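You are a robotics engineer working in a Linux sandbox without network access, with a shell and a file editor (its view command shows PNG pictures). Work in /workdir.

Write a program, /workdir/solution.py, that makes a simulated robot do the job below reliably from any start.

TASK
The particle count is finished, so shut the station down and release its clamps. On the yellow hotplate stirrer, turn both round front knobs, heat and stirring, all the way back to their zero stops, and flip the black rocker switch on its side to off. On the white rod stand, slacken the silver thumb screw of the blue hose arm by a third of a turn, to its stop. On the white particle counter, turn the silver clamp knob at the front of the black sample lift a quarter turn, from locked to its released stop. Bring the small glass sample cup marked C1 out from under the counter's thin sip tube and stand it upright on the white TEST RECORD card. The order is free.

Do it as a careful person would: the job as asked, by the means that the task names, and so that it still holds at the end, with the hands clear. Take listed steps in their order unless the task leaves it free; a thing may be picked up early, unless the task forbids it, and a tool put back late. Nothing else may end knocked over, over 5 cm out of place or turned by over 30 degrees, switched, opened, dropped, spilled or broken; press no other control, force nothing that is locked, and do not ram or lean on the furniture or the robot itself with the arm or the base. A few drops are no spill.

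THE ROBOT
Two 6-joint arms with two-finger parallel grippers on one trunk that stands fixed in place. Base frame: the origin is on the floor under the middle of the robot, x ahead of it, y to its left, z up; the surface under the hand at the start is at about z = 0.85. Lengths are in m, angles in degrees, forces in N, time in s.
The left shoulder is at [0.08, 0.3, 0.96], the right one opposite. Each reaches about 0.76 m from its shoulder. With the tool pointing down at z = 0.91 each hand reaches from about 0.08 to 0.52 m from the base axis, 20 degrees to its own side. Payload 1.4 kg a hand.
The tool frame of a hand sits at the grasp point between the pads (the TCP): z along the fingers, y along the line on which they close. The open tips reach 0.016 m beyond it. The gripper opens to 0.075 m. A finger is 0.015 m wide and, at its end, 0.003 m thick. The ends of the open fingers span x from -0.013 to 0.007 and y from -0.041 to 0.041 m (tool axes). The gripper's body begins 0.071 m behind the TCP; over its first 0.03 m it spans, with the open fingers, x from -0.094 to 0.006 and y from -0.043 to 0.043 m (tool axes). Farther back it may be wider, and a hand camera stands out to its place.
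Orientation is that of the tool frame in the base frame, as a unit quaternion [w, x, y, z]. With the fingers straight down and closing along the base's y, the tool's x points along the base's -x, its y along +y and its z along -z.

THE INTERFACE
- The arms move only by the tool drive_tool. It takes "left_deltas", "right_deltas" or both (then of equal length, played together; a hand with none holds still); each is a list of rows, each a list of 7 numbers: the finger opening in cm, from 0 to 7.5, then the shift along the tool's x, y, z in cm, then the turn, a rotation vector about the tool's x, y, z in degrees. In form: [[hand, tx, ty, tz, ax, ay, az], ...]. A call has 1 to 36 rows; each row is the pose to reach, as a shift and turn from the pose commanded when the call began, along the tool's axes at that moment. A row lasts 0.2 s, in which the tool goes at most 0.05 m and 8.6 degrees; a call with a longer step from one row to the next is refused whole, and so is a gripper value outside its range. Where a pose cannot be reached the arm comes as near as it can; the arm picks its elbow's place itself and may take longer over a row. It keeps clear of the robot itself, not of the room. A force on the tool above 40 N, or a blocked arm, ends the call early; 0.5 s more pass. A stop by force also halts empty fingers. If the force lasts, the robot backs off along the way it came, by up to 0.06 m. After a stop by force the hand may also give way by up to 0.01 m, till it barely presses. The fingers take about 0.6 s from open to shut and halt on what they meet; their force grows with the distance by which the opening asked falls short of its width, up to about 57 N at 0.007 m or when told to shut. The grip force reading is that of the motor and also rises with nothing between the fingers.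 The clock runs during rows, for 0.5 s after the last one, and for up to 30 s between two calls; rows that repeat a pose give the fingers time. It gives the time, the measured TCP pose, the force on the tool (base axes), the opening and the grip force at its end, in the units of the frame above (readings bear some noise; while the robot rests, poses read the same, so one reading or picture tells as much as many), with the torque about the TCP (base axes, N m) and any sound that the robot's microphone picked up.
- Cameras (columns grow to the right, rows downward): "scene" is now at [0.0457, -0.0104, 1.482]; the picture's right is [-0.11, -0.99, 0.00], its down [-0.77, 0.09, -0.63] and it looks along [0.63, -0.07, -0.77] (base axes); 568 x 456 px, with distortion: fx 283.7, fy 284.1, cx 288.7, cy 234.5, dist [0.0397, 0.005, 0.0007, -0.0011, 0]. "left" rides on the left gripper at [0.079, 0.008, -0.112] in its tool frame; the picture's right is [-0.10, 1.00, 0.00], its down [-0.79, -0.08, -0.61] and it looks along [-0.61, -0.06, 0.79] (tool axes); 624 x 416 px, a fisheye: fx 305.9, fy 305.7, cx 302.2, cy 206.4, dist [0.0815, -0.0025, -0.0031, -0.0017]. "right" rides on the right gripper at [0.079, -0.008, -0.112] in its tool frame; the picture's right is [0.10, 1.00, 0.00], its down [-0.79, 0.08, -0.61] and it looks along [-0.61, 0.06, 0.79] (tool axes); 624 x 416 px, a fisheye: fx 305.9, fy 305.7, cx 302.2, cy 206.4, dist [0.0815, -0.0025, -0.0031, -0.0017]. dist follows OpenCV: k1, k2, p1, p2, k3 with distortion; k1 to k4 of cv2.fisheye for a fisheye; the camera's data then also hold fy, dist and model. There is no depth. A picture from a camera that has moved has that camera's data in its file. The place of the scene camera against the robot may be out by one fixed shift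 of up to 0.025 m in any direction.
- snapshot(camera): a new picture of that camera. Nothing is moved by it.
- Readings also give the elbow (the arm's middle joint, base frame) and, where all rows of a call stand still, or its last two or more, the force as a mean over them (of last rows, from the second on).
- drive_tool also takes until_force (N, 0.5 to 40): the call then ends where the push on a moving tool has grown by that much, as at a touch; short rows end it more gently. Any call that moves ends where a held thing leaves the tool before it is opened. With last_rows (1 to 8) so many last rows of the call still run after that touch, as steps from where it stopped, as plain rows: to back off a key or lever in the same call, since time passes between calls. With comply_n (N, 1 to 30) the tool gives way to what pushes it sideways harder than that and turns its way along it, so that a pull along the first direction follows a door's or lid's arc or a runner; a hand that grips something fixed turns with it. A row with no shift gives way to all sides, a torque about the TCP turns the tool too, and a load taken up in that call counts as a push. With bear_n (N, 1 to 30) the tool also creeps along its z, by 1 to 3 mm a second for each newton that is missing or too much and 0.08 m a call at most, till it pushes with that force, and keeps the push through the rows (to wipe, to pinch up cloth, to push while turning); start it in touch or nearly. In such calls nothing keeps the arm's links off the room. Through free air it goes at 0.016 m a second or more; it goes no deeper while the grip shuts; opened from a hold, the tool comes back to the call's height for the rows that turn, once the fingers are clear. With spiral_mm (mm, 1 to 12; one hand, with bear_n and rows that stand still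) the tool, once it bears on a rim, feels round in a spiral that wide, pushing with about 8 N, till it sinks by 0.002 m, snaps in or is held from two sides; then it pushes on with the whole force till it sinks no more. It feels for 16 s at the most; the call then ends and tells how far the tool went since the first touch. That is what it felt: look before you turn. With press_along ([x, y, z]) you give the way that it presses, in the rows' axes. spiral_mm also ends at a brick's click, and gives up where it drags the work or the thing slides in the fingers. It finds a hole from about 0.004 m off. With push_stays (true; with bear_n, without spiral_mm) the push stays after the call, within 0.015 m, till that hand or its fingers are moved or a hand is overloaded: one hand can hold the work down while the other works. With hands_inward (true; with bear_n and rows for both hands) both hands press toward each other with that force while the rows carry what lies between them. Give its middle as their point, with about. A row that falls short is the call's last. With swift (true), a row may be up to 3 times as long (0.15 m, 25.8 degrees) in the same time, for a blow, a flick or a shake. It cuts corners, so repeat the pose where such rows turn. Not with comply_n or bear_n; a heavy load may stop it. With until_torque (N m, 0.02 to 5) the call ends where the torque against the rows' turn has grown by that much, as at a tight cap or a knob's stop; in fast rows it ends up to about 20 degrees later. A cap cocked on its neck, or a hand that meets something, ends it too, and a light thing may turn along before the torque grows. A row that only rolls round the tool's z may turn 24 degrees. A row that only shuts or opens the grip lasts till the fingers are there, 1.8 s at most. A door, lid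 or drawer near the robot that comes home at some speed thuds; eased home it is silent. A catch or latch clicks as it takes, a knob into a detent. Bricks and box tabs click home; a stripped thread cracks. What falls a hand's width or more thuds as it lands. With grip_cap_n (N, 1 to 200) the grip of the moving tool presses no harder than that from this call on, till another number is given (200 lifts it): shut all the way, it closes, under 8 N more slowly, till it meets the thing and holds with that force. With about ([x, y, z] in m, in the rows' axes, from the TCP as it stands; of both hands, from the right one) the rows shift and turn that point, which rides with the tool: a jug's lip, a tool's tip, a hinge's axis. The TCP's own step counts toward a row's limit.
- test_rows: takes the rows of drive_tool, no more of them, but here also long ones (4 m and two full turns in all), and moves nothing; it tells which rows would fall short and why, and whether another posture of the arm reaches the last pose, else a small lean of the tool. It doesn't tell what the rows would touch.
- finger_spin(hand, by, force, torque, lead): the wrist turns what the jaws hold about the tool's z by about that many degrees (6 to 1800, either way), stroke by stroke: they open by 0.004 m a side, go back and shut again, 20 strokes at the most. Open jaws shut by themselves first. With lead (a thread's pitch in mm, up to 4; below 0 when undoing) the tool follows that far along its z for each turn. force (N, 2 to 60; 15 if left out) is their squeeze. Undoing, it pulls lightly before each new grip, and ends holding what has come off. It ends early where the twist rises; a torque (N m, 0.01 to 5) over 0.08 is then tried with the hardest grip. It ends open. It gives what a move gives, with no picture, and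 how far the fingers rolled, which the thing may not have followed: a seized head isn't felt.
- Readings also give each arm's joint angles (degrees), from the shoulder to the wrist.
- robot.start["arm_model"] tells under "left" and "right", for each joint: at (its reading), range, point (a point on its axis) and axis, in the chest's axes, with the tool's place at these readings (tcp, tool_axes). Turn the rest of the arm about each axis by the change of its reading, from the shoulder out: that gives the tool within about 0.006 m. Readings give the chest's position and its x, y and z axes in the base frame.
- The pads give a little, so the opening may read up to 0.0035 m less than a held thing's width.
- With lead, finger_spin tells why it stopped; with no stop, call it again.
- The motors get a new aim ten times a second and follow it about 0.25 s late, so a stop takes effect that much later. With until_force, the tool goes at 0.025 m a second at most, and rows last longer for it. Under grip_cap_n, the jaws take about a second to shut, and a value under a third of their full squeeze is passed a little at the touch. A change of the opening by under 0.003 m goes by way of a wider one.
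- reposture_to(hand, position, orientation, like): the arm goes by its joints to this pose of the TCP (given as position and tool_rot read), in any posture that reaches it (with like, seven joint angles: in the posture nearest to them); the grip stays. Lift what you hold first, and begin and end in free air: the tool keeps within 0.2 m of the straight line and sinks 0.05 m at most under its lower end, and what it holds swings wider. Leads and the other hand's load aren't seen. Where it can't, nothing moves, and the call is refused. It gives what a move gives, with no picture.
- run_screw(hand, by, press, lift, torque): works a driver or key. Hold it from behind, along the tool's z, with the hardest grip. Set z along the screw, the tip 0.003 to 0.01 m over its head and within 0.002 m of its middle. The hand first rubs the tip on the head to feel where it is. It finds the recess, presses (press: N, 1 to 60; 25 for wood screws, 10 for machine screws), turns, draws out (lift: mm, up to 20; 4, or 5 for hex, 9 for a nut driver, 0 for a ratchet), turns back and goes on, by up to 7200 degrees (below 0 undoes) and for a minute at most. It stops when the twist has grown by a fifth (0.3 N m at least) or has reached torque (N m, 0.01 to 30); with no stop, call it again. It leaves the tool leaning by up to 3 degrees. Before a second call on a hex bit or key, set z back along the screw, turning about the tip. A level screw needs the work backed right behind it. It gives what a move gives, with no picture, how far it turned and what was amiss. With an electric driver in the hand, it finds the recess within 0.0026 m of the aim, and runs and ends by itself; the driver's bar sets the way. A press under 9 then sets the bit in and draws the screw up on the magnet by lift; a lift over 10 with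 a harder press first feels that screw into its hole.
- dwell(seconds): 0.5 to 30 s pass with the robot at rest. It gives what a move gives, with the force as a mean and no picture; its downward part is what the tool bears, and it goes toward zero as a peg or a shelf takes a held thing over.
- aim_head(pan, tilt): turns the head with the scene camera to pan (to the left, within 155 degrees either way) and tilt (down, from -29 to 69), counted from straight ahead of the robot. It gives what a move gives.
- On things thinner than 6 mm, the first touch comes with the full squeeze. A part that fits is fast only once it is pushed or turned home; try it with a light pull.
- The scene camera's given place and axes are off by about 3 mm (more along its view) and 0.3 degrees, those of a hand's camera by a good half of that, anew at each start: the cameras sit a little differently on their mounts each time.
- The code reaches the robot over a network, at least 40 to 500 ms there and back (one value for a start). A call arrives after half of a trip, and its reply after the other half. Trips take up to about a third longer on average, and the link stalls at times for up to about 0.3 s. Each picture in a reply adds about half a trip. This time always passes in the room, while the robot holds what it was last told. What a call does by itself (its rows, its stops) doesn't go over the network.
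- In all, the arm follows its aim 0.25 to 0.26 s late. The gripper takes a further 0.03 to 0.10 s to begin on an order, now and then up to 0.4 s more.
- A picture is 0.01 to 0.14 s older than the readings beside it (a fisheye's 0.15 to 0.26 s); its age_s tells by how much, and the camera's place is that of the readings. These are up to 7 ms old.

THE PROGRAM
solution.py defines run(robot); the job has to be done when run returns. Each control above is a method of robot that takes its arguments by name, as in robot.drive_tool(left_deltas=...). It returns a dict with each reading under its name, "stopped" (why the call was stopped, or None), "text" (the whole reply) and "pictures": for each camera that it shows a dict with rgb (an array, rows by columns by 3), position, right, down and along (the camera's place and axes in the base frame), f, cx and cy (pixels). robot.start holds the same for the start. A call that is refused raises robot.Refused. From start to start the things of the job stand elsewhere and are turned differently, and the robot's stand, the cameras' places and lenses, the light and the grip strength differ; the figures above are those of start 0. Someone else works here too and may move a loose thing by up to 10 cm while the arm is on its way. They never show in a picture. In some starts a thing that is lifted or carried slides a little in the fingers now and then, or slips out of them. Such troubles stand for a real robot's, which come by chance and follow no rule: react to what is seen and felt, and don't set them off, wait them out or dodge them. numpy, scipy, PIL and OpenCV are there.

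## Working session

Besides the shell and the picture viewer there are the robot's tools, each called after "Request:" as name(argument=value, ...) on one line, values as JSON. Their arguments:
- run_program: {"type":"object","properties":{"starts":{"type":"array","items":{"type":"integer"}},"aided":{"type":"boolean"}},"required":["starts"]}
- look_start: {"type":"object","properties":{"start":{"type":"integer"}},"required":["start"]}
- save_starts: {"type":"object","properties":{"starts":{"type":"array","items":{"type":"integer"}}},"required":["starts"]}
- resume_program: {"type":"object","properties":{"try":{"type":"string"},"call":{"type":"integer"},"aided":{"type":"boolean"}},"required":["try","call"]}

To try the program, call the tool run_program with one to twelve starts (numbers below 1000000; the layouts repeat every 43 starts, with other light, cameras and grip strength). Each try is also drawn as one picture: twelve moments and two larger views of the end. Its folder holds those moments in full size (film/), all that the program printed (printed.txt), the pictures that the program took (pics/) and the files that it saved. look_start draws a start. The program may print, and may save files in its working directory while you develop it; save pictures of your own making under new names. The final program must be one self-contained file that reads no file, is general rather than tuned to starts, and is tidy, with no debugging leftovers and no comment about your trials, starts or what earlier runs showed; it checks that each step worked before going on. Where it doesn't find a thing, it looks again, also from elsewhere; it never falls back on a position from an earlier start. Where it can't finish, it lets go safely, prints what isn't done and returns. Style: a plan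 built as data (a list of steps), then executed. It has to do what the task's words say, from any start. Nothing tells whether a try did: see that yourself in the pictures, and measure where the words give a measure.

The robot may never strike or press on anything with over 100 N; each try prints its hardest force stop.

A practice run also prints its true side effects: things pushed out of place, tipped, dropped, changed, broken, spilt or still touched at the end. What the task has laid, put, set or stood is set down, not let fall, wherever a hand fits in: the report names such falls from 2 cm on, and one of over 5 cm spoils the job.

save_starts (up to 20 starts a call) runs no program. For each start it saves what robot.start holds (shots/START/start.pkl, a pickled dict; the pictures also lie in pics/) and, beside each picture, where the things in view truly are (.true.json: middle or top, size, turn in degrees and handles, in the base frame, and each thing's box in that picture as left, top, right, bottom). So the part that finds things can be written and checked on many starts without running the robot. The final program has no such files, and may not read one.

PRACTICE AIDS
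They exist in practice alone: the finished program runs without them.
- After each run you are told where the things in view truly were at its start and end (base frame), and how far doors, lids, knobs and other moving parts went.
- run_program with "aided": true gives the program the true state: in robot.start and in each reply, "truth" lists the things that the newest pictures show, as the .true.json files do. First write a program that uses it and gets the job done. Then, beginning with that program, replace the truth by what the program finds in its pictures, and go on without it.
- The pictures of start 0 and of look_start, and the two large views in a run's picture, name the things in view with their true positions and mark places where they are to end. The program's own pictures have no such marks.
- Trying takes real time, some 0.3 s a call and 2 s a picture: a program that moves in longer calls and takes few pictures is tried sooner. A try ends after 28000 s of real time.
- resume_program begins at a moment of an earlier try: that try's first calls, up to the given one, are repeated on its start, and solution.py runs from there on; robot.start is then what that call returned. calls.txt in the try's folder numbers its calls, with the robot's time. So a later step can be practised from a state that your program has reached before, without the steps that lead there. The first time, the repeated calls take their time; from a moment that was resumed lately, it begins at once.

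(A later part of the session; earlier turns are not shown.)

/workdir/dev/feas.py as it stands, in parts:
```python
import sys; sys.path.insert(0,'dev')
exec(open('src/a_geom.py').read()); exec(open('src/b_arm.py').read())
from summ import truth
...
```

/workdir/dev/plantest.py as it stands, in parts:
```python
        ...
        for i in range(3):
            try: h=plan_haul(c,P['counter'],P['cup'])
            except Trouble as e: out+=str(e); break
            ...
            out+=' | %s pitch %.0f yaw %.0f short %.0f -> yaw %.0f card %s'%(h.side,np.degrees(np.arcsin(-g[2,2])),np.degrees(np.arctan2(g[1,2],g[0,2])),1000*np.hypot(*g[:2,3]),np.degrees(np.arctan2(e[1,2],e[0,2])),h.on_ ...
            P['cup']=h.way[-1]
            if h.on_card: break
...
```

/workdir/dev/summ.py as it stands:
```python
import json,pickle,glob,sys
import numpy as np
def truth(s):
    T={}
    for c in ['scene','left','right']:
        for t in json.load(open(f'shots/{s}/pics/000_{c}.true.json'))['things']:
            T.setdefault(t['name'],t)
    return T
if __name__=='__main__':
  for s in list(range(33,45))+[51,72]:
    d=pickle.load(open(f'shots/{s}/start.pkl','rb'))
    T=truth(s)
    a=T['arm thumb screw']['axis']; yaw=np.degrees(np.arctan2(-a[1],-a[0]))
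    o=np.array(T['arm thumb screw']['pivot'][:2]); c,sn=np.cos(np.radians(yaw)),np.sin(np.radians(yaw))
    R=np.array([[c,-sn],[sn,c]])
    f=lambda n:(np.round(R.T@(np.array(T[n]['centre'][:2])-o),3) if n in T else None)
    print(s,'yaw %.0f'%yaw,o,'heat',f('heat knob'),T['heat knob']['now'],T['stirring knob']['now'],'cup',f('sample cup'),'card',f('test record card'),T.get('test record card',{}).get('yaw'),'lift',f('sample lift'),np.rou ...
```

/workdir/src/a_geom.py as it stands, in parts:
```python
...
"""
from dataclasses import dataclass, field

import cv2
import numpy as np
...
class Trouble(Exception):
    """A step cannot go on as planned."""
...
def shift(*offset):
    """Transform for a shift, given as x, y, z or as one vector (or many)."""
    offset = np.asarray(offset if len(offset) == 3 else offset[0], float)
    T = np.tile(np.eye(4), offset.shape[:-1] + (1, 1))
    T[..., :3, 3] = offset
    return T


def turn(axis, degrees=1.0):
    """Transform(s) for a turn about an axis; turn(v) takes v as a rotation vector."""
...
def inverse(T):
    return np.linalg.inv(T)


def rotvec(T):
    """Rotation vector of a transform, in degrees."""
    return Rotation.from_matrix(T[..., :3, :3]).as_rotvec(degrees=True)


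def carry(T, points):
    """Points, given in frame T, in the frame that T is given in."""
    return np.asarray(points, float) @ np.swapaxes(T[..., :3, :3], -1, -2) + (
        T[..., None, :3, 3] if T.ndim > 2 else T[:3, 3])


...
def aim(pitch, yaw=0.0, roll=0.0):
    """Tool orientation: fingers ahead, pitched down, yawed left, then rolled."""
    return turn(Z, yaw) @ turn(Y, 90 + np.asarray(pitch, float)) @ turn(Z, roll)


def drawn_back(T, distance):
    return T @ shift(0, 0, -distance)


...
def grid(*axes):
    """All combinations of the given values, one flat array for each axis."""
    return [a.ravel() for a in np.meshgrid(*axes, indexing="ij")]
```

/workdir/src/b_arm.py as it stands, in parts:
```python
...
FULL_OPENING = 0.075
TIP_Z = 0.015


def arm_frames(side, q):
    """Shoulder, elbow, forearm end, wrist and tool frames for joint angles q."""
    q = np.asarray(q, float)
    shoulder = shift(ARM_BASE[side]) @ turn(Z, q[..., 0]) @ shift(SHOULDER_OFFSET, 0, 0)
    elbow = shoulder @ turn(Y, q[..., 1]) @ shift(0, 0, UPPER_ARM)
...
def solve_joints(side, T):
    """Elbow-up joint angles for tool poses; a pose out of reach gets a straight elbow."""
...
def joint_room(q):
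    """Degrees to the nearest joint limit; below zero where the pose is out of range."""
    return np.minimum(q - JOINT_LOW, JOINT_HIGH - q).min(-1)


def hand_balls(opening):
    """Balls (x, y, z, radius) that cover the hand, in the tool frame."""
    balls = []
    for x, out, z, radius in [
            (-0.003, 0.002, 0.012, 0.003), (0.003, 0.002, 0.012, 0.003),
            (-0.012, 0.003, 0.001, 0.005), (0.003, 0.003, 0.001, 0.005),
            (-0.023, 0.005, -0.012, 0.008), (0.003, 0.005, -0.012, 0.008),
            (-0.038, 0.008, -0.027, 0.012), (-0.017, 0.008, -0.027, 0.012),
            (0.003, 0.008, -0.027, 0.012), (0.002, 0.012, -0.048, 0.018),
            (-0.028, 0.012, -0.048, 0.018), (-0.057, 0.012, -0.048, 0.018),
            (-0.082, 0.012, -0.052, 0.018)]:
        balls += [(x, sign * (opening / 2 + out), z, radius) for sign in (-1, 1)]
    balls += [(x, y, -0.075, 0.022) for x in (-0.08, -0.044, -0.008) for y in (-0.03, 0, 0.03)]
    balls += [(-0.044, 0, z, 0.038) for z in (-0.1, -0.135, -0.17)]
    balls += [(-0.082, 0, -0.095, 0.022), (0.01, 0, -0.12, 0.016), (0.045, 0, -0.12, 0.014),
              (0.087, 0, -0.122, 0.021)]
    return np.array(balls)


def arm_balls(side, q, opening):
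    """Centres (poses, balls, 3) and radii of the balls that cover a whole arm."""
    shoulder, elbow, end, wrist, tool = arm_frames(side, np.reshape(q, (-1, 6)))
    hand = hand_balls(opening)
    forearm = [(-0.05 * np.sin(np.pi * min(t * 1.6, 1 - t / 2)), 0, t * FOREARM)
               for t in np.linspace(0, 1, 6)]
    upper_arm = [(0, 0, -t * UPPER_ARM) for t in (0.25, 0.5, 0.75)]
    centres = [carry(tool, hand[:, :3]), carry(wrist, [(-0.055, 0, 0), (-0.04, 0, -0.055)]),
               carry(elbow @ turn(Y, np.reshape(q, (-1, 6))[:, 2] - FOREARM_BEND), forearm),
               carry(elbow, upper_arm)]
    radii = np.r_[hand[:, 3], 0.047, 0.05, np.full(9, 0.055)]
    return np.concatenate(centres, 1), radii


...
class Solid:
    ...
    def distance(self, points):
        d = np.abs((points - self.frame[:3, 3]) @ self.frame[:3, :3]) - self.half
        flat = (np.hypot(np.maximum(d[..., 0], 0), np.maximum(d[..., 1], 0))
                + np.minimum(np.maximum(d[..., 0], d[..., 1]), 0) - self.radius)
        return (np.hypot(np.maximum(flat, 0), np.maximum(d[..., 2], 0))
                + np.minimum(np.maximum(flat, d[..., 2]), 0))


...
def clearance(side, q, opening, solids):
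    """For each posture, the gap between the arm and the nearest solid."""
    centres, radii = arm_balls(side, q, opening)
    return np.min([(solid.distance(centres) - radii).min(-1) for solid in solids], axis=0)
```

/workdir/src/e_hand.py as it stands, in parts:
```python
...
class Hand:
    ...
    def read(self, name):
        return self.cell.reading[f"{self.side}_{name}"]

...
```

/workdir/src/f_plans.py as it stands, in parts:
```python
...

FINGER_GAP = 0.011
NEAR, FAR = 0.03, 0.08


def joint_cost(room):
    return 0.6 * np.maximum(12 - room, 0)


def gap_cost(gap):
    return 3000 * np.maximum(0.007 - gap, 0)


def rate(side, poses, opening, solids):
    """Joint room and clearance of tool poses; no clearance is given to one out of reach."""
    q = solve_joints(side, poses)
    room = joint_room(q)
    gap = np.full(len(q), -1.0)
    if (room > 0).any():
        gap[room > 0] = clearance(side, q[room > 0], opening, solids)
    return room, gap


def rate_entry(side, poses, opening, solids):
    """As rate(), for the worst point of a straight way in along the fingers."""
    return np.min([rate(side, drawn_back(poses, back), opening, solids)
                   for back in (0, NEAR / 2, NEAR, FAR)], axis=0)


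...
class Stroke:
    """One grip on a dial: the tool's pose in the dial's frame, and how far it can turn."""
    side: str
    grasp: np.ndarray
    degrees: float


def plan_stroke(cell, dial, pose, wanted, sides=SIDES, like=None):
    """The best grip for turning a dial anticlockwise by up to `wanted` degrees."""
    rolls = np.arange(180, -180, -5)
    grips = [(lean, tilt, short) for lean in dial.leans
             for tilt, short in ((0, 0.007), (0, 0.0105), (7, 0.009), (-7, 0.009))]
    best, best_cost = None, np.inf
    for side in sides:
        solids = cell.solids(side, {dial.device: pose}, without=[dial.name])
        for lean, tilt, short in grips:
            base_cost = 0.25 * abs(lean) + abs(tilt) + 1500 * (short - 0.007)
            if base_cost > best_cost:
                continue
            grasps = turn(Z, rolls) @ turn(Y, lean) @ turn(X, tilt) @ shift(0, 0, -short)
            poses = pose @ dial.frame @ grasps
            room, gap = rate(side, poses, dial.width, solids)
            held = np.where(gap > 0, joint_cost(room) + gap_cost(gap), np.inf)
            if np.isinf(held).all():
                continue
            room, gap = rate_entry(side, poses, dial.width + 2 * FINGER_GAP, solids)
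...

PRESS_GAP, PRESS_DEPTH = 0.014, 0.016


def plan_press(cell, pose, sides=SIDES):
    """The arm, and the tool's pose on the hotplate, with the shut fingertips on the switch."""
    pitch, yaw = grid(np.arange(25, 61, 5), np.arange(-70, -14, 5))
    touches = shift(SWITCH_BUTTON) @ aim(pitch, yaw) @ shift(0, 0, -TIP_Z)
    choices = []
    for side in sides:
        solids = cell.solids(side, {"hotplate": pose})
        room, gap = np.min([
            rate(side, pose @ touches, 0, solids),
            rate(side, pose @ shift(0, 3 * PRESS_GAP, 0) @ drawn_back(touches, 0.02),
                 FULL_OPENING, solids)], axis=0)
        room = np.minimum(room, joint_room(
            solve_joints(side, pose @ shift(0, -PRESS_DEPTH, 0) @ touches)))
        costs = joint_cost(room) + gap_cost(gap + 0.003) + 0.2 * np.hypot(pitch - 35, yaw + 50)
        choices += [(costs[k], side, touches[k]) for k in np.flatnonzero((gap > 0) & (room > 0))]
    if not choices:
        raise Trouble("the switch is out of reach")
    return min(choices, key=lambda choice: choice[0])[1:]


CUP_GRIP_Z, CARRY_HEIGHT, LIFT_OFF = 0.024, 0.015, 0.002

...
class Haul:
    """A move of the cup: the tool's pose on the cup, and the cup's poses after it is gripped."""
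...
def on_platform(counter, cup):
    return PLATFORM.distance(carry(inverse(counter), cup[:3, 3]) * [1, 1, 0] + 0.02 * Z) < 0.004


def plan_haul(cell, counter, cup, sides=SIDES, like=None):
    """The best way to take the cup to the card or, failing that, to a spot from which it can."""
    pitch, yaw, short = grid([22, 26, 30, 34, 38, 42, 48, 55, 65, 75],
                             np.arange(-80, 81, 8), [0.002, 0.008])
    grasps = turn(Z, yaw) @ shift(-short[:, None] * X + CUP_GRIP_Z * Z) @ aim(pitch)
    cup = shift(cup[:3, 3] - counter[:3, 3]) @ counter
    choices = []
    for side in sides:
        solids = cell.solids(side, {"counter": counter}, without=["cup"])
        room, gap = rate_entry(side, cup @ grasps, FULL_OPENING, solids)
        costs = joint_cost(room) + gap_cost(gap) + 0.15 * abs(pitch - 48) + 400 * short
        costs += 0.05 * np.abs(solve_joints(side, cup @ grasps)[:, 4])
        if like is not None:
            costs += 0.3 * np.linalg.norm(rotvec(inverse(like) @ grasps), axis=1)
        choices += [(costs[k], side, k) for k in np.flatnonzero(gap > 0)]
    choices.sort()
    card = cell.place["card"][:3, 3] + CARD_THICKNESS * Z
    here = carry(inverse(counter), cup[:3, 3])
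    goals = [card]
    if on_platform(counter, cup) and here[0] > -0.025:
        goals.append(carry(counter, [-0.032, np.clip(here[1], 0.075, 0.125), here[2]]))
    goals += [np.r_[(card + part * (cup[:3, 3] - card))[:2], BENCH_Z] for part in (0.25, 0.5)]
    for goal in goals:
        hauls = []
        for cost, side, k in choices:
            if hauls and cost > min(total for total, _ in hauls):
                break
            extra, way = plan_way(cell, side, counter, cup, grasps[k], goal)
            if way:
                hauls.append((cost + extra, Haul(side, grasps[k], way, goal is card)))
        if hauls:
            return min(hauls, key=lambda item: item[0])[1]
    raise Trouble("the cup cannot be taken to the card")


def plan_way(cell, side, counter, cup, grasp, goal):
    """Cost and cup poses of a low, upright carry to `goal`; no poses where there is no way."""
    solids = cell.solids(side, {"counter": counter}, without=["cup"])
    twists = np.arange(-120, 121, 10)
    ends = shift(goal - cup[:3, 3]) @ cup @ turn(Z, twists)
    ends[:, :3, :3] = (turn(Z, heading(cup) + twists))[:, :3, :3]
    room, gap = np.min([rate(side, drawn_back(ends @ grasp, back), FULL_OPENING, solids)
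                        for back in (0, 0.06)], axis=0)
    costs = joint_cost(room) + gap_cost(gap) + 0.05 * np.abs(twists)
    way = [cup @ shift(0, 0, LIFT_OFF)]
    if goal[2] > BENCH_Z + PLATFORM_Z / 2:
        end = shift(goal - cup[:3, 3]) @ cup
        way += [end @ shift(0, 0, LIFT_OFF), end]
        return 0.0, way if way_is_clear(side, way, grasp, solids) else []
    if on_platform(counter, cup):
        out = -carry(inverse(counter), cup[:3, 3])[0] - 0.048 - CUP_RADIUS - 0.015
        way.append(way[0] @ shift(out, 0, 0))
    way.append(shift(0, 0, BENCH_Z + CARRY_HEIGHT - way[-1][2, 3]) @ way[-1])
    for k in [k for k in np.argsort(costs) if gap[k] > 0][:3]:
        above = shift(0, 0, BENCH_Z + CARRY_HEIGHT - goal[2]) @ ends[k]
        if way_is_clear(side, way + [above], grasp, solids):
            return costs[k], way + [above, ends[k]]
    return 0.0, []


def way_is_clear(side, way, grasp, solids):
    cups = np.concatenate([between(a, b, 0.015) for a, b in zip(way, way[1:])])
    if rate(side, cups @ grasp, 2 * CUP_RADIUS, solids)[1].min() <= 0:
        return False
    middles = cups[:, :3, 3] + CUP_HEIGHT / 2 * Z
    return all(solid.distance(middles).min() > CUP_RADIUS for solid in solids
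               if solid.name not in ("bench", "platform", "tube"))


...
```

```bash
cd /workdir && python - <<'E'
s=open('src/b_arm.py').read()
a=s.index('def hand_balls'); b=s.index('def arm_balls')
s=s[:a]+'''def hand_balls(opening):
    """Balls (x, y, z, radius) that fill the hand, in the tool frame."""
    balls = [(x, sign * (opening / 2 + thickness / 2), z, thickness / 2)
             for z, back, front, thickness in FINGER for sign in (-1, 1)
             for x in np.linspace(back + thickness / 2, front - thickness / 2, 3)]
    balls += [(x, y, -0.08, 0.015) for x in (-0.081, -0.044, -0.007) for y in (-0.03, 0, 0.03)]
    balls += [(-0.044, 0, z, 0.036) for z in (-0.11, -0.14, -0.17)]
    balls += [(-0.082, 0, -0.11, 0.018), (0.01, 0, -0.12, 0.012), (0.045, 0, -0.12, 0.012),
              (0.087, 0, -0.122, 0.021)]
    return np.array(balls)


'''+s[b:]
s=s.replace('''TIP_Z = 0.015
''','''TIP_Z = 0.015
# Sections of a finger in the tool frame: z, least x, greatest x, thickness.
FINGER = [(0.014, -0.007, 0.007, 0.0036), (0.007, -0.012, 0.007, 0.0045),
          (0.0, -0.017, 0.007, 0.0056), (-0.008, -0.023, 0.008, 0.007),
          (-0.017, -0.029, 0.009, 0.009), (-0.028, -0.038, 0.01, 0.0125),
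          (-0.042, -0.052, 0.012, 0.017), (-0.057, -0.09, 0.016, 0.021)]
''')
open('src/b_arm.py','w').write(s)
s=open('src/f_plans.py').read()
s=s.replace('''    pitch, yaw = grid(np.arange(25, 61, 5), np.arange(-70, -14, 5))
    touches = shift(SWITCH_BUTTON) @ aim(pitch, yaw) @ shift(0, 0, -TIP_Z)''','''    pitch, yaw, roll = grid(np.arange(15, 61, 5), np.arange(-70, -14, 5), [0, -25, 25, -50, 50])
    touches = shift(SWITCH_BUTTON) @ aim(pitch, yaw, roll) @ shift(0, 0, -TIP_Z)''')
s=s.replace('''        costs = joint_cost(room) + gap_cost(gap + 0.003) + 0.2 * np.hypot(pitch - 35, yaw + 50)
''','''        costs = (joint_cost(room) + gap_cost(gap + 0.004) + 0.2 * np.hypot(pitch - 35, yaw + 50)
                 + 0.15 * np.abs(roll))
''')
s=s.replace('''    grasp: np.ndarray
    way: list''','''    grasp: np.ndarray
    opening: float
    way: list''')
s=s.replace('''    for side in sides:
        solids = cell.solids(side, {"counter": counter}, without=["cup"])
        room, gap = rate_entry(side, cup @ grasps, FULL_OPENING, solids)
        costs = joint_cost(room) + gap_cost(gap) + 0.15 * abs(pitch - 48) + 400 * short
''','''    for side, opening in product(sides, (FULL_OPENING, 0.069, 0.064)):
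        solids = cell.solids(side, {"counter": counter}, without=["cup"])
        room, gap = rate_entry(side, cup @ grasps, opening, solids)
        costs = (joint_cost(room) + gap_cost(gap) + gap_cost(opening / 2 - CUP_RADIUS)
                 + 0.15 * np.abs(pitch - 48) + 400 * short + 100 * (FULL_OPENING - opening))
''')
s=s.replace("choices += [(costs[k], side, k) for k in np.flatnonzero(gap > 0)]\n    choices.sort()","choices += [(costs[k], side, k, opening) for k in np.flatnonzero(gap > -BRUSH)]\n    choices.sort()")
s=s.replace("for cost, side, k in choices:","for cost, side, k, opening in choices:").replace("Haul(side, grasps[k], way, goal is card)","Haul(side, grasps[k], opening, way, goal is card)")
s=s.replace("FINGER_GAP = 0.011\n","FINGER_GAP = 0.011\nBRUSH = 0.002\n")
s=s.replace("2 * CUP_RADIUS, solids)[1].min() <= 0","2 * CUP_RADIUS, solids)[1].min() <= -BRUSH")
open('src/f_plans.py','w').write(s)
s=open('src/a_geom.py').read()
s=s.replace("from dataclasses import dataclass, field\n","from dataclasses import dataclass\nfrom itertools import product\n")
open('src/a_geom.py','w').write(s)
s=open('dev/plantest.py').read()
s=s.replace("h=plan_haul(c,P['counter'],P['cup'])","h=plan_haul(c,P['counter'],P['cup']); gap=rate_entry(h.side,(shift(P['cup'][:3,3]-P['counter'][:3,3])@P['counter']@h.grasp)[None],h.opening,c.solids(h.side,without=['cup']))[1][0]")
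s=s.replace("            P['cup']=h.way[-1]","            out+=' op %.0f gap %.1f'%(h.opening*1000,gap*1000); P['cup']=h.way[-1]")
open('dev/plantest.py','w').write(s)
E
python dev/plantest.py d; python dev/plantest.py c
```

```text
== 0 [ 0.67  -0.008]
   heat knob left 135 lean 0 roll 70 short 10.5 0.4s
   stirring knob left 150 lean 0 roll 75 short 10.5 0.4s
   thumb screw left 60 lean 0 roll 30 short 7.0 0.2s
   clamp knob right 105 lean 30 roll 70 short 7.0 1.0s
   low left 85 lean 0 roll 45 short 7.0
   press left 25.0 -50.0
== 1 [ 0.503 -0.727]
   heat knob right 135 lean 0 roll 70 short 10.5 0.3s
   stirring knob right 150 lean 0 roll 75 short 10.5 0.3s
   thumb screw right 60 lean 0 roll 30 short 7.0 0.2s
   clamp knob right 105 lean 27 roll 18 short 9.0 0.9s
   low right 85 lean 0 roll 40 short 7.0
0  | right pitch 38 yaw -8 short 2 -> yaw -8 card True op 75 gap 7.2 0.8s
1  | right pitch 38 yaw -24 short 2 -> yaw -69 card True op 75 gap 9.5 0.5s
2  | right pitch 38 yaw -32 short 2 -> yaw -32 card True op 75 gap 8.2 0.6s
3  | right pitch 38 yaw -40 short 8 -> yaw -40 card True op 75 gap 8.9 0.6s
4  | right pitch 38 yaw 0 short 8 -> yaw 10 card True op 69 gap 4.2 1.4s
5  | right pitch 42 yaw 8 short 2 -> yaw 8 card True op 75 gap 7.6 0.4s
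6  | right pitch 42 yaw -16 short 2 -> yaw -16 card True op 75 gap 7.7 0.4s
7  | right pitch 38 yaw -48 short 8 -> yaw -38 card True op 75 gap 2.0 0.9s
8  | right pitch 38 yaw -40 short 2 -> yaw -40 card True op 75 gap 6.8 0.3s
9  | right pitch 34 yaw 0 short 8 -> yaw 0 card True op 75 gap 3.0 1.5s
10  | right pitch 42 yaw -24 short 2 -> yaw -24 card True op 75 gap 9.0 0.4s
11  | right pitch 38 yaw -40 short 8 -> yaw -40 card True op 75 gap 3.4 1.1s
12  | right pitch 42 yaw -16 short 2 -> yaw -16 card True op 75 gap 9.0 0.4s
13  | right pitch 38 yaw 0 short 2 -> yaw 0 card True op 75 gap 9.2 0.8s
14  | right pitch 38 yaw -8 short 8 -> yaw -8 card True op 69 gap -0.3 0.9s
15  | right pitch 34 yaw 0 short 8 -> yaw 0 card True op 75 gap 2.0 2.6s
16  | right pitch 38 yaw -8 short 8 -> yaw -8 card True op 64 gap -1.4 0.8s
17  | right pitch 38 yaw -48 short 8 -> yaw -38 card True op 75 gap 3.4 1.2s
18  | right pitch 38 yaw -40 short 2 -> yaw -30 card True op 75 gap 9.5 0.5s
19  | right pitch 38 yaw -16 short 8 -> yaw -16 card True op 75 gap 1.3 0.9s
20  | right pitch 38 yaw -32 short 8 -> yaw -32 card True op 75 gap 1.5 0.7s
21  | right pitch 38 yaw -8 short 8 -> yaw -8 card True op 69 gap 0.7 0.6s
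22  | right pitch 38 yaw -8 short 8 -> yaw -8 card True op 69 gap -0.5 0.5s
23  | right pitch 38 yaw -24 short 2 -> yaw -24 card True op 75 gap 7.1 0.6s
24  | left pitch 26 yaw -56 short 8 -> yaw -56 card False op 75 gap -0.4 | right pitch 42 yaw 0 short 2 -> yaw 0 card True op 75 gap 7.1 1.9s
25  | right pitch 42 yaw 0 short 2 -> yaw 0 card True op 75 gap 8.7 0.6s
26  | right pitch 34 yaw 0 short 8 -> yaw 0 card True op 75 gap 0.0 3.4s
27  | right pitch 42 yaw -24 short 2 -> yaw -24 card True op 75 gap 9.0 0.6s
28  | right pitch 42 yaw -16 short 2 -> yaw -16 card True op 75 gap 8.5 0.4s
29 the cup cannot be taken to the card 1.2s
30  | right pitch 38 yaw -8 short 8 -> yaw -8 card True op 69 gap 3.9 0.7s
31  | right pitch 38 yaw -16 short 8 -> yaw -16 card True op 69 gap 1.2 0.6s
32  | right pitch 42 yaw -24 short 2 -> yaw -24 card True op 75 gap 9.0 0.7s
33  | right pitch 38 yaw -8 short 8 -> yaw -8 card True op 75 gap 6.5 0.3s
34  | right pitch 38 yaw -8 short 8 -> yaw -8 card True op 69 gap 2.4 0.7s
35  | right pitch 38 yaw -40 short 2 -> yaw -40 card True op 75 gap 9.1 0.5s
36  | right pitch 42 yaw 0 short 2 -> yaw 0 card True op 75 gap 7.3 0.4s
37  | right pitch 38 yaw -16 short 8 -> yaw -16 card True op 75 gap 8.4 0.3s
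38  | right pitch 38 yaw 0 short 8 -> yaw 0 card True op 75 gap 2.2 1.8s
39  | right pitch 38 yaw -24 short 8 -> yaw -24 card True op 75 gap 7.0 0.6s
40  | right pitch 42 yaw -16 short 2 -> yaw -16 card True op 75 gap 8.5 0.5s
41  | right pitch 42 yaw -32 short 2 -> yaw -32 card True op 75 gap 7.0 0.6s
42  | right pitch 38 yaw 0 short 2 -> yaw 0 card True op 75 gap 9.2 0.6sTraceback (most recent call last):
  File "/workdir/dev/plantest.py", line 28, in <module>
    sd,T=plan_press(c,P['hotplate']); print('   press',sd,np.degrees(np.arcsin(-T[2,2])).round(),np.degrees(np.arctan2(T[1,2],T[0,2])).round())
         ~~~~~~~~~~^^^^^^^^^^^^^^^^^
  File "<string>", line 97, in plan_press
Trouble: the switch is out of reach
```

```bash
cd /workdir && python - <<'E'
s=open('src/f_plans.py').read()
s=s.replace('''        room, gap = np.min([
            rate(side, pose @ touches, 0, solids),
            rate(side, pose @ shift(0, 3 * PRESS_GAP, 0) @ drawn_back(touches, 0.02),
                 FULL_OPENING, solids)], axis=0)
''','''        room, gap = np.min([rate(side, pose @ shift(offset) @ touches, 0, solids)
                            for offset in (0 * Y, PRESS_GAP * Y, SWITCH_STANDOFF)], axis=0)
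''')
s=s.replace("PRESS_GAP, PRESS_DEPTH = 0.014, 0.016\n","PRESS_GAP, PRESS_DEPTH = 0.014, 0.016\nSWITCH_STANDOFF = np.array([-0.055, 0.04, 0.025])\n")
a=s.index('def plan_haul'); b=s.index('def plan_way')
s=s[:a]+'''def plan_haul(cell, counter, cup, sides=SIDES, like=None):
    """The best way to take the cup to the card, or first to a spot where it is easier to grip."""
    pitch, yaw, short, height = grid([22, 26, 30, 34, 38, 42, 48, 56, 68], np.arange(-78, 79, 6),
                                     [0.002, 0.007, 0.011], [0.024, 0.02])
    grasps = turn(Z, yaw) @ shift(-short[:, None] * X + height[:, None] * Z) @ aim(pitch)
    style = 0.15 * np.abs(pitch - 48) + 40000 * short ** 2 + 250 * (0.024 - height)
    if like is not None:
        style += 0.3 * np.linalg.norm(rotvec(inverse(like) @ grasps), axis=1)
    cup = shift(cup[:3, 3] - counter[:3, 3]) @ counter
    choices = []
    for side, opening in product(sides, (FULL_OPENING, 0.069, 0.064)):
        solids = cell.solids(side, {"counter": counter}, without=["cup"])
        room, gap = rate_entry(side, cup @ grasps, opening, solids)
        costs = (style + joint_cost(room) + gap_cost(gap) + 100 * (FULL_OPENING - opening)
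                 + gap_cost(opening / 2 - CUP_RADIUS) / 2
                 + 0.05 * np.abs(solve_joints(side, cup @ grasps)[:, 4]))
        choices += [(costs[k], side, k, opening) for k in np.flatnonzero(gap > -BRUSH)]
    card = cell.place["card"][:3, 3] + CARD_THICKNESS * Z
    here = carry(inverse(counter), cup[:3, 3])
    goals = [(0, card)]
    if on_platform(counter, cup) and np.hypot(*(here[:2] - PLATFORM_FRONT)) > 0.015:
        goals.append((10, carry(counter, [*PLATFORM_FRONT, here[2]])))
    goals += [(40 + 40 * part, np.r_[(card + part * (cup[:3, 3] - card))[:2], BENCH_Z])
              for part in (0.25, 0.5)]
    best, best_cost = None, np.inf
    for detour, goal in goals:
        for cost, side, k, opening in sorted(choices)[:150]:
            if cost + detour > best_cost:
                break
            extra, way = plan_way(cell, side, counter, cup, grasps[k], goal)
            if way and cost + detour + extra < best_cost:
                best, best_cost = Haul(side, grasps[k], opening, way, goal is card), cost + detour + extra
    if best is None:
        raise Trouble("the cup cannot be taken to the card")
    return best


'''+s[b:]
s=s.replace("CUP_GRIP_Z, CARRY_HEIGHT, LIFT_OFF = 0.024, 0.015, 0.002","CARRY_HEIGHT, LIFT_OFF = 0.015, 0.002\nPLATFORM_FRONT = np.array([-0.03, 0.099])")
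s=s.replace('''    return np.min([rate(side, drawn_back(poses, back), opening, solids)
                   for back in (0, NEAR / 2, NEAR, FAR)], axis=0)
''','''    rating = np.array(rate(side, poses, opening, solids))
    for back in (NEAR / 2, NEAR, FAR):
        alive = rating[1] > -BRUSH
        rating[:, alive] = np.minimum(
            rating[:, alive], rate(side, drawn_back(poses[alive], back), opening, solids))
    return rating
''')
s=s.replace('''    q = solve_joints(side, poses)
    room = joint_room(q)
    gap = np.full(len(q), -1.0)
''','''    if len(poses) == 0:
        return np.zeros((2, 0))
    q = solve_joints(side, poses)
    room = joint_room(q)
    gap = np.full(len(q), -1.0)
''')
open('src/f_plans.py','w').write(s)
s=open('src/b_arm.py').read()
s=s.replace('''    return np.min([(solid.distance(centres) - radii).min(-1) for solid in solids], axis=0)
''','''    middles = (centres.max(0) + centres.min(0)) / 2
    spreads = np.linalg.norm(centres - middles, axis=-1).max(0) + radii
    gaps = np.full(len(centres), AMPLE_GAP)
    for solid in solids:
        near = solid.distance(middles) - spreads < AMPLE_GAP
        if near.any():
            gaps = np.minimum(gaps, (solid.distance(centres[:, near]) - radii[near]).min(-1))
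    return gaps
''')
s=s.replace('"""For each posture, the gap between the arm and the nearest solid."""','"""For each posture, the gap between the arm and the nearest solid, up to AMPLE_GAP."""')
s=s.replace("TIP_Z = 0.015\n","TIP_Z = 0.015\nAMPLE_GAP = 0.05\n")
open('src/b_arm.py','w').write(s)
E
python dev/plantest.py d; python dev/plantest.py c
```

```text
== 0 [ 0.67  -0.008]
   heat knob left 135 lean 0 roll 70 short 10.5 0.1s
   stirring knob left 150 lean 0 roll 75 short 10.5 0.2s
   thumb screw left 60 lean 0 roll 30 short 7.0 0.1s
   clamp knob right 105 lean 30 roll 70 short 7.0 0.5s
   low left 85 lean 0 roll 45 short 7.0
   press left 25.0 -50.0
== 1 [ 0.503 -0.727]
   heat knob right 135 lean 0 roll 70 short 10.5 0.2s
   stirring knob right 150 lean 0 roll 75 short 10.5 0.2s
   thumb screw right 60 lean 0 roll 30 short 7.0 0.1s
   clamp knob right 105 lean 27 roll 18 short 9.0 0.6s
   low right 85 lean 0 roll 40 short 7.0
   press right 25.0 -15.0
== 2 [ 0.62  -0.208]
   heat knob right 135 lean 0 roll 65 short 10.5 0.3s
   stirring knob right 150 lean 0 roll 75 short 10.5 1.0s
   thumb screw right 60 lean 0 roll 30 short 7.0 0.3s
   clamp knob right 105 lean 26 roll 55 short 10.5 0.7s
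   low right 85 lean 0 roll 45 short 7.0
   press left 25.0 -50.0
== 3 [ 0.72  -0.058]
   heat knob left 135 lean 0 roll 70 short 10.5 0.2s
   stirring knob left 150 lean 10 roll 80 short 10.5 0.9s
   thumb screw right 60 lean 0 roll 30 short 7.0 0.4s
   clamp knob right 105 lean 30 roll 70 short 7.0 0.7s
   low right 85 lean 0 roll 40 short 7.0
   press left 25.0 -50.0
== 4 [0.62  0.092]
   heat knob left 135 lean 0 roll 70 short 10.5 0.2s
   stirring knob left 150 lean 0 roll 75 short 10.5 0.2s
   thumb screw left 60 lean 0 roll 30 short 7.0 0.1s
   clamp knob right 105 lean 30 roll 70 short 7.0 1.1s
   low right 85 lean 0 roll 45 short 7.0
   press left 25.0 -50.0
== 5 [0.77  0.042]
   heat knob left 135 lean 10 roll 70 short 10.5 0.5s
   stirring knob left 150 lean 10 roll 75 short 10.5 0.5s
   thumb screw left 60 lean 20 roll 50 short 10.5 0.3s
   clamp knob right 105 lean 30 roll 70 short 7.0 0.7s
   low left 85 lean 0 roll -15 short 10.5
   press left 25.0 -20.0
== 7 [ 0.67  -0.058]
   heat knob left 135 lean 0 roll 65 short 10.5 0.2s
   stirring knob left 150 lean 0 roll 80 short 10.5 0.3s
   thumb screw right 60 lean 0 roll 30 short 7.0 0.2s
   clamp knob right 105 lean 30 roll 70 short 7.0 0.6s
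   low left 85 lean 0 roll 45 short 7.0
   press left 25.0 -50.0
== 8 [ 0.67  -0.358]
   heat knob right 135 lean 0 roll 65 short 10.5 0.3s
   stirring knob right 150 lean 0 roll 75 short 10.5 0.2s
   thumb screw right 60 lean 0 roll 30 short 7.0 0.1s
   clamp knob right 85 lean 27 roll -2 short 9.0 0.5s
   low right 85 lean 0 roll 45 short 7.0
   press left 20.0 -45.0
== 9 [ 0.72  -0.008]
   heat knob left 135 lean 0 roll 65 short 10.5 0.2s
   stirring knob left 150 lean 10 roll 75 short 10.5 0.6s
   thumb screw right 60 lean 0 roll 85 short 7.0 0.2s
   clamp knob right 105 lean 30 roll 70 short 7.0 0.7s
   low right 85 lean 0 roll 40 short 7.0
   press left 25.0 -45.0
== 10 [ 0.77  -0.008]
   heat knob left 135 lean 10 roll 70 short 10.5 0.5s
   stirring knob left 150 lean 20 roll 95 short 10.5 0.7s
   thumb screw right 60 lean 30 roll -25 short 10.5 0.6s
   clamp knob right 105 lean 30 roll 70 short 7.0 0.8s
   low right 85 lean 20 roll -0 short 10.5
   press left 25.0 -20.0
== 11 [ 0.62  -0.008]
   heat knob left 135 lean 0 roll 70 short 10.5 0.2s
   stirring knob left 150 lean 0 roll 75 short 10.5 0.3s
   thumb screw left 60 lean 0 roll 30 short 7.0 0.1s
   clamp knob right 105 lean 30 roll 70 short 7.0 0.5s
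   low left 85 lean 0 roll 45 short 7.0
   press left 25.0 -50.0
== 13 [0.72  0.042]
   heat knob left 135 lean 0 roll 70 short 10.5 0.2s
   stirring knob left 150 lean 0 roll 75 short 10.5 0.2s
   thumb screw left 60 lean 0 roll 25 short 7.0 0.1s
   clamp knob right 105 lean 30 roll 70 short 7.0 0.7s
   low left 85 lean 0 roll 40 short 7.0
   press left 25.0 -40.0
== 14 [ 0.77  -0.058]
   heat knob left 135 lean 10 roll 65 short 10.5 0.5s
   stirring knob left 130 lean 30 roll 90 short 10.5 0.8s
   thumb screw right 60 lean 10 roll 90 short 10.5 0.2s
   clamp knob right 105 lean 26 roll 70 short 10.5 0.5s
   low right 85 lean 0 roll 90 short 7.0
   press left 25.0 -20.0
== 19 [0.72  0.092]
   heat knob left 135 lean 0 roll 70 short 10.5 0.1s
   stirring knob left 150 lean 0 roll 75 short 10.5 0.1s
   thumb screw left 60 lean 0 roll 30 short 7.0 0.1s
   clamp knob right 105 lean 30 roll 70 short 7.0 0.6s
   low left 85 lean 0 roll 45 short 7.0
   press left 25.0 -35.0
== 24 [0.67  0.142]
   heat knob left 135 lean 0 roll 65 short 10.5 0.1s
   stirring knob left 150 lean 0 roll 75 short 10.5 0.2s
   thumb screw left 60 lean 0 roll 30 short 7.0 0.1s
   clamp knob right 105 lean 30 roll 70 short 7.0 1.2s
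   low left 85 lean 0 roll 40 short 7.0
   press left 25.0 -45.0
== 27 [ 0.72  -0.108]
   heat knob left 135 lean 10 roll 70 short 10.5 0.7s
   stirring knob left 150 lean 30 roll 110 short 10.5 1.4s
   thumb screw right 60 lean 0 roll 30 short 7.0 0.2s
   clamp knob right 105 lean 30 roll 70 short 7.0 0.7s
   low right 85 lean 0 roll 45 short 7.0
   press left 25.0 -50.0
== 29 [0.67  0.242]
   heat knob left 135 lean 0 roll 70 short 10.5 0.2s
   stirring knob left 150 lean 0 roll 75 short 10.5 0.2s
   thumb screw left 60 lean 0 roll 30 short 7.0 0.1s
   clamp knob right 105 lean 30 roll 70 short 7.0 1.2s
   low left 85 lean 0 roll 45 short 7.0
   press left 25.0 -30.0
== 34 [ 0.77  -0.158]
   heat knob left 135 lean 38 roll 95 short 10.5 0.6s
   stirring knob right 135 lean 38 roll 45 short 10.5 0.8s
   thumb screw right 60 lean 0 roll 30 short 7.0 0.1s
   clamp knob right 105 lean 30 roll 70 short 7.0 0.6s
   low right 85 lean 0 roll 45 short 7.0
   press left 15.0 -50.0
0  | right pitch 38 yaw -12 short 2 -> yaw -12 card True op 75 gap 7.5 0.6s
1  | right pitch 38 yaw -30 short 2 -> yaw -75 card True op 75 gap 7.8 0.4s
2  | right pitch 38 yaw -36 short 2 -> yaw -36 card True op 75 gap 9.5 0.5s
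3  | right pitch 38 yaw -36 short 7 -> yaw -36 card True op 75 gap 7.0 0.4s
4  | right pitch 38 yaw -6 short 11 -> yaw 14 card True op 75 gap 6.0 1.9s
5  | right pitch 42 yaw 6 short 2 -> yaw 6 card True op 75 gap 8.2 0.4s
6  | right pitch 42 yaw -18 short 2 -> yaw -18 card True op 75 gap 9.0 0.3s
7  | right pitch 30 yaw -36 short 2 -> yaw -36 card False op 75 gap 7.1 | right pitch 42 yaw -6 short 2 -> yaw -6 card True op 75 gap 9.0 2.4s
8  | right pitch 38 yaw -42 short 2 -> yaw -42 card True op 75 gap 7.9 0.3s
9  | right pitch 30 yaw 0 short 7 -> yaw 0 card False op 75 gap 8.7 | right pitch 42 yaw 0 short 2 -> yaw 0 card True op 75 gap 9.0 2.0s
10  | right pitch 42 yaw -18 short 2 -> yaw -18 card True op 75 gap 8.3 0.4s
11  | right pitch 38 yaw -42 short 11 -> yaw -32 card True op 75 gap 6.8 0.6s
12  | right pitch 42 yaw -18 short 2 -> yaw -18 card True op 75 gap 9.0 0.3s
13  | right pitch 38 yaw 6 short 2 -> yaw 6 card True op 75 gap 7.4 0.5s
14  | right pitch 38 yaw -12 short 11 -> yaw -12 card True op 64 gap 3.3 0.4s
15  | right pitch 30 yaw -6 short 7 -> yaw -6 card False op 75 gap 8.6 | right pitch 42 yaw -6 short 2 -> yaw -6 card True op 75 gap 9.0 2.2s
16  | right pitch 30 yaw -18 short 11 -> yaw -18 card False op 64 gap 4.2 | right pitch 42 yaw 0 short 2 -> yaw 0 card True op 75 gap 9.0 1.6s
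17  | right pitch 30 yaw -18 short 2 -> yaw -18 card False op 75 gap 7.4 | right pitch 42 yaw -6 short 2 -> yaw -6 card True op 75 gap 9.0 2.6s
18  | right pitch 38 yaw -36 short 2 -> yaw -26 card True op 75 gap 8.1 0.4s
19  | right pitch 38 yaw -12 short 11 -> yaw -12 card True op 75 gap 4.1 0.5s
20  | right pitch 38 yaw -36 short 11 -> yaw -36 card True op 75 gap 5.3 0.8s
21  | right pitch 38 yaw -12 short 11 -> yaw -12 card True op 64 gap 4.3 0.4s
22  | right pitch 38 yaw -6 short 11 -> yaw -6 card True op 64 gap 2.7 0.5s
23  | right pitch 38 yaw -24 short 2 -> yaw -24 card True op 75 gap 7.1 0.6s
24  | left pitch 26 yaw -24 short 7 -> yaw -24 card False op 75 gap 2.3 | right pitch 42 yaw 12 short 2 -> yaw 12 card True op 75 gap 9.0 1.9s
25  | right pitch 42 yaw 0 short 2 -> yaw 0 card True op 75 gap 8.7 0.5s
26  | right pitch 30 yaw 0 short 7 -> yaw 0 card False op 75 gap 6.8 | right pitch 42 yaw -6 short 2 -> yaw -6 card True op 75 gap 9.0 2.2s
27  | right pitch 42 yaw -24 short 2 -> yaw -24 card True op 75 gap 9.0 0.5s
28  | right pitch 42 yaw -18 short 2 -> yaw -18 card True op 75 gap 9.0 0.4s
29  | left pitch 26 yaw -18 short 7 -> yaw -18 card False op 75 gap 1.7 | left pitch 42 yaw -36 short 2 -> yaw -36 card True op 75 gap 9.0 2.1s
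30  | right pitch 38 yaw -12 short 11 -> yaw -12 card True op 69 gap 5.4 0.6s
31  | right pitch 38 yaw -12 short 7 -> yaw -12 card True op 64 gap 3.5 0.5s
32  | right pitch 42 yaw -18 short 2 -> yaw -18 card True op 75 gap 7.7 0.6s
33  | right pitch 38 yaw -12 short 7 -> yaw -12 card True op 75 gap 6.5 0.4s
34  | right pitch 30 yaw -24 short 7 -> yaw -24 card False op 75 gap 6.9 | right pitch 42 yaw -12 short 2 -> yaw -12 card True op 75 gap 9.0 1.2s
35  | right pitch 38 yaw -36 short 2 -> yaw -36 card True op 75 gap 7.9 0.3s
36  | right pitch 42 yaw 6 short 2 -> yaw 6 card True op 75 gap 7.2 0.4s
37  | right pitch 38 yaw -12 short 7 -> yaw -12 card True op 75 gap 9.3 0.4s
38  | right pitch 30 yaw -6 short 2 -> yaw -6 card False op 75 gap 10.7 | right pitch 42 yaw -6 short 2 -> yaw -6 card True op 75 gap 9.0 2.5s
39  | right pitch 38 yaw -36 short 7 -> yaw -36 card True op 75 gap 7.5 0.6s
40  | right pitch 42 yaw -12 short 2 -> yaw -12 card True op 75 gap 8.4 0.5s
41  | right pitch 38 yaw -12 short 2 -> yaw -12 card True op 75 gap 9.1 0.4s
42  | right pitch 38 yaw 0 short 2 -> yaw 0 card True op 75 gap 9.2 0.4s
```

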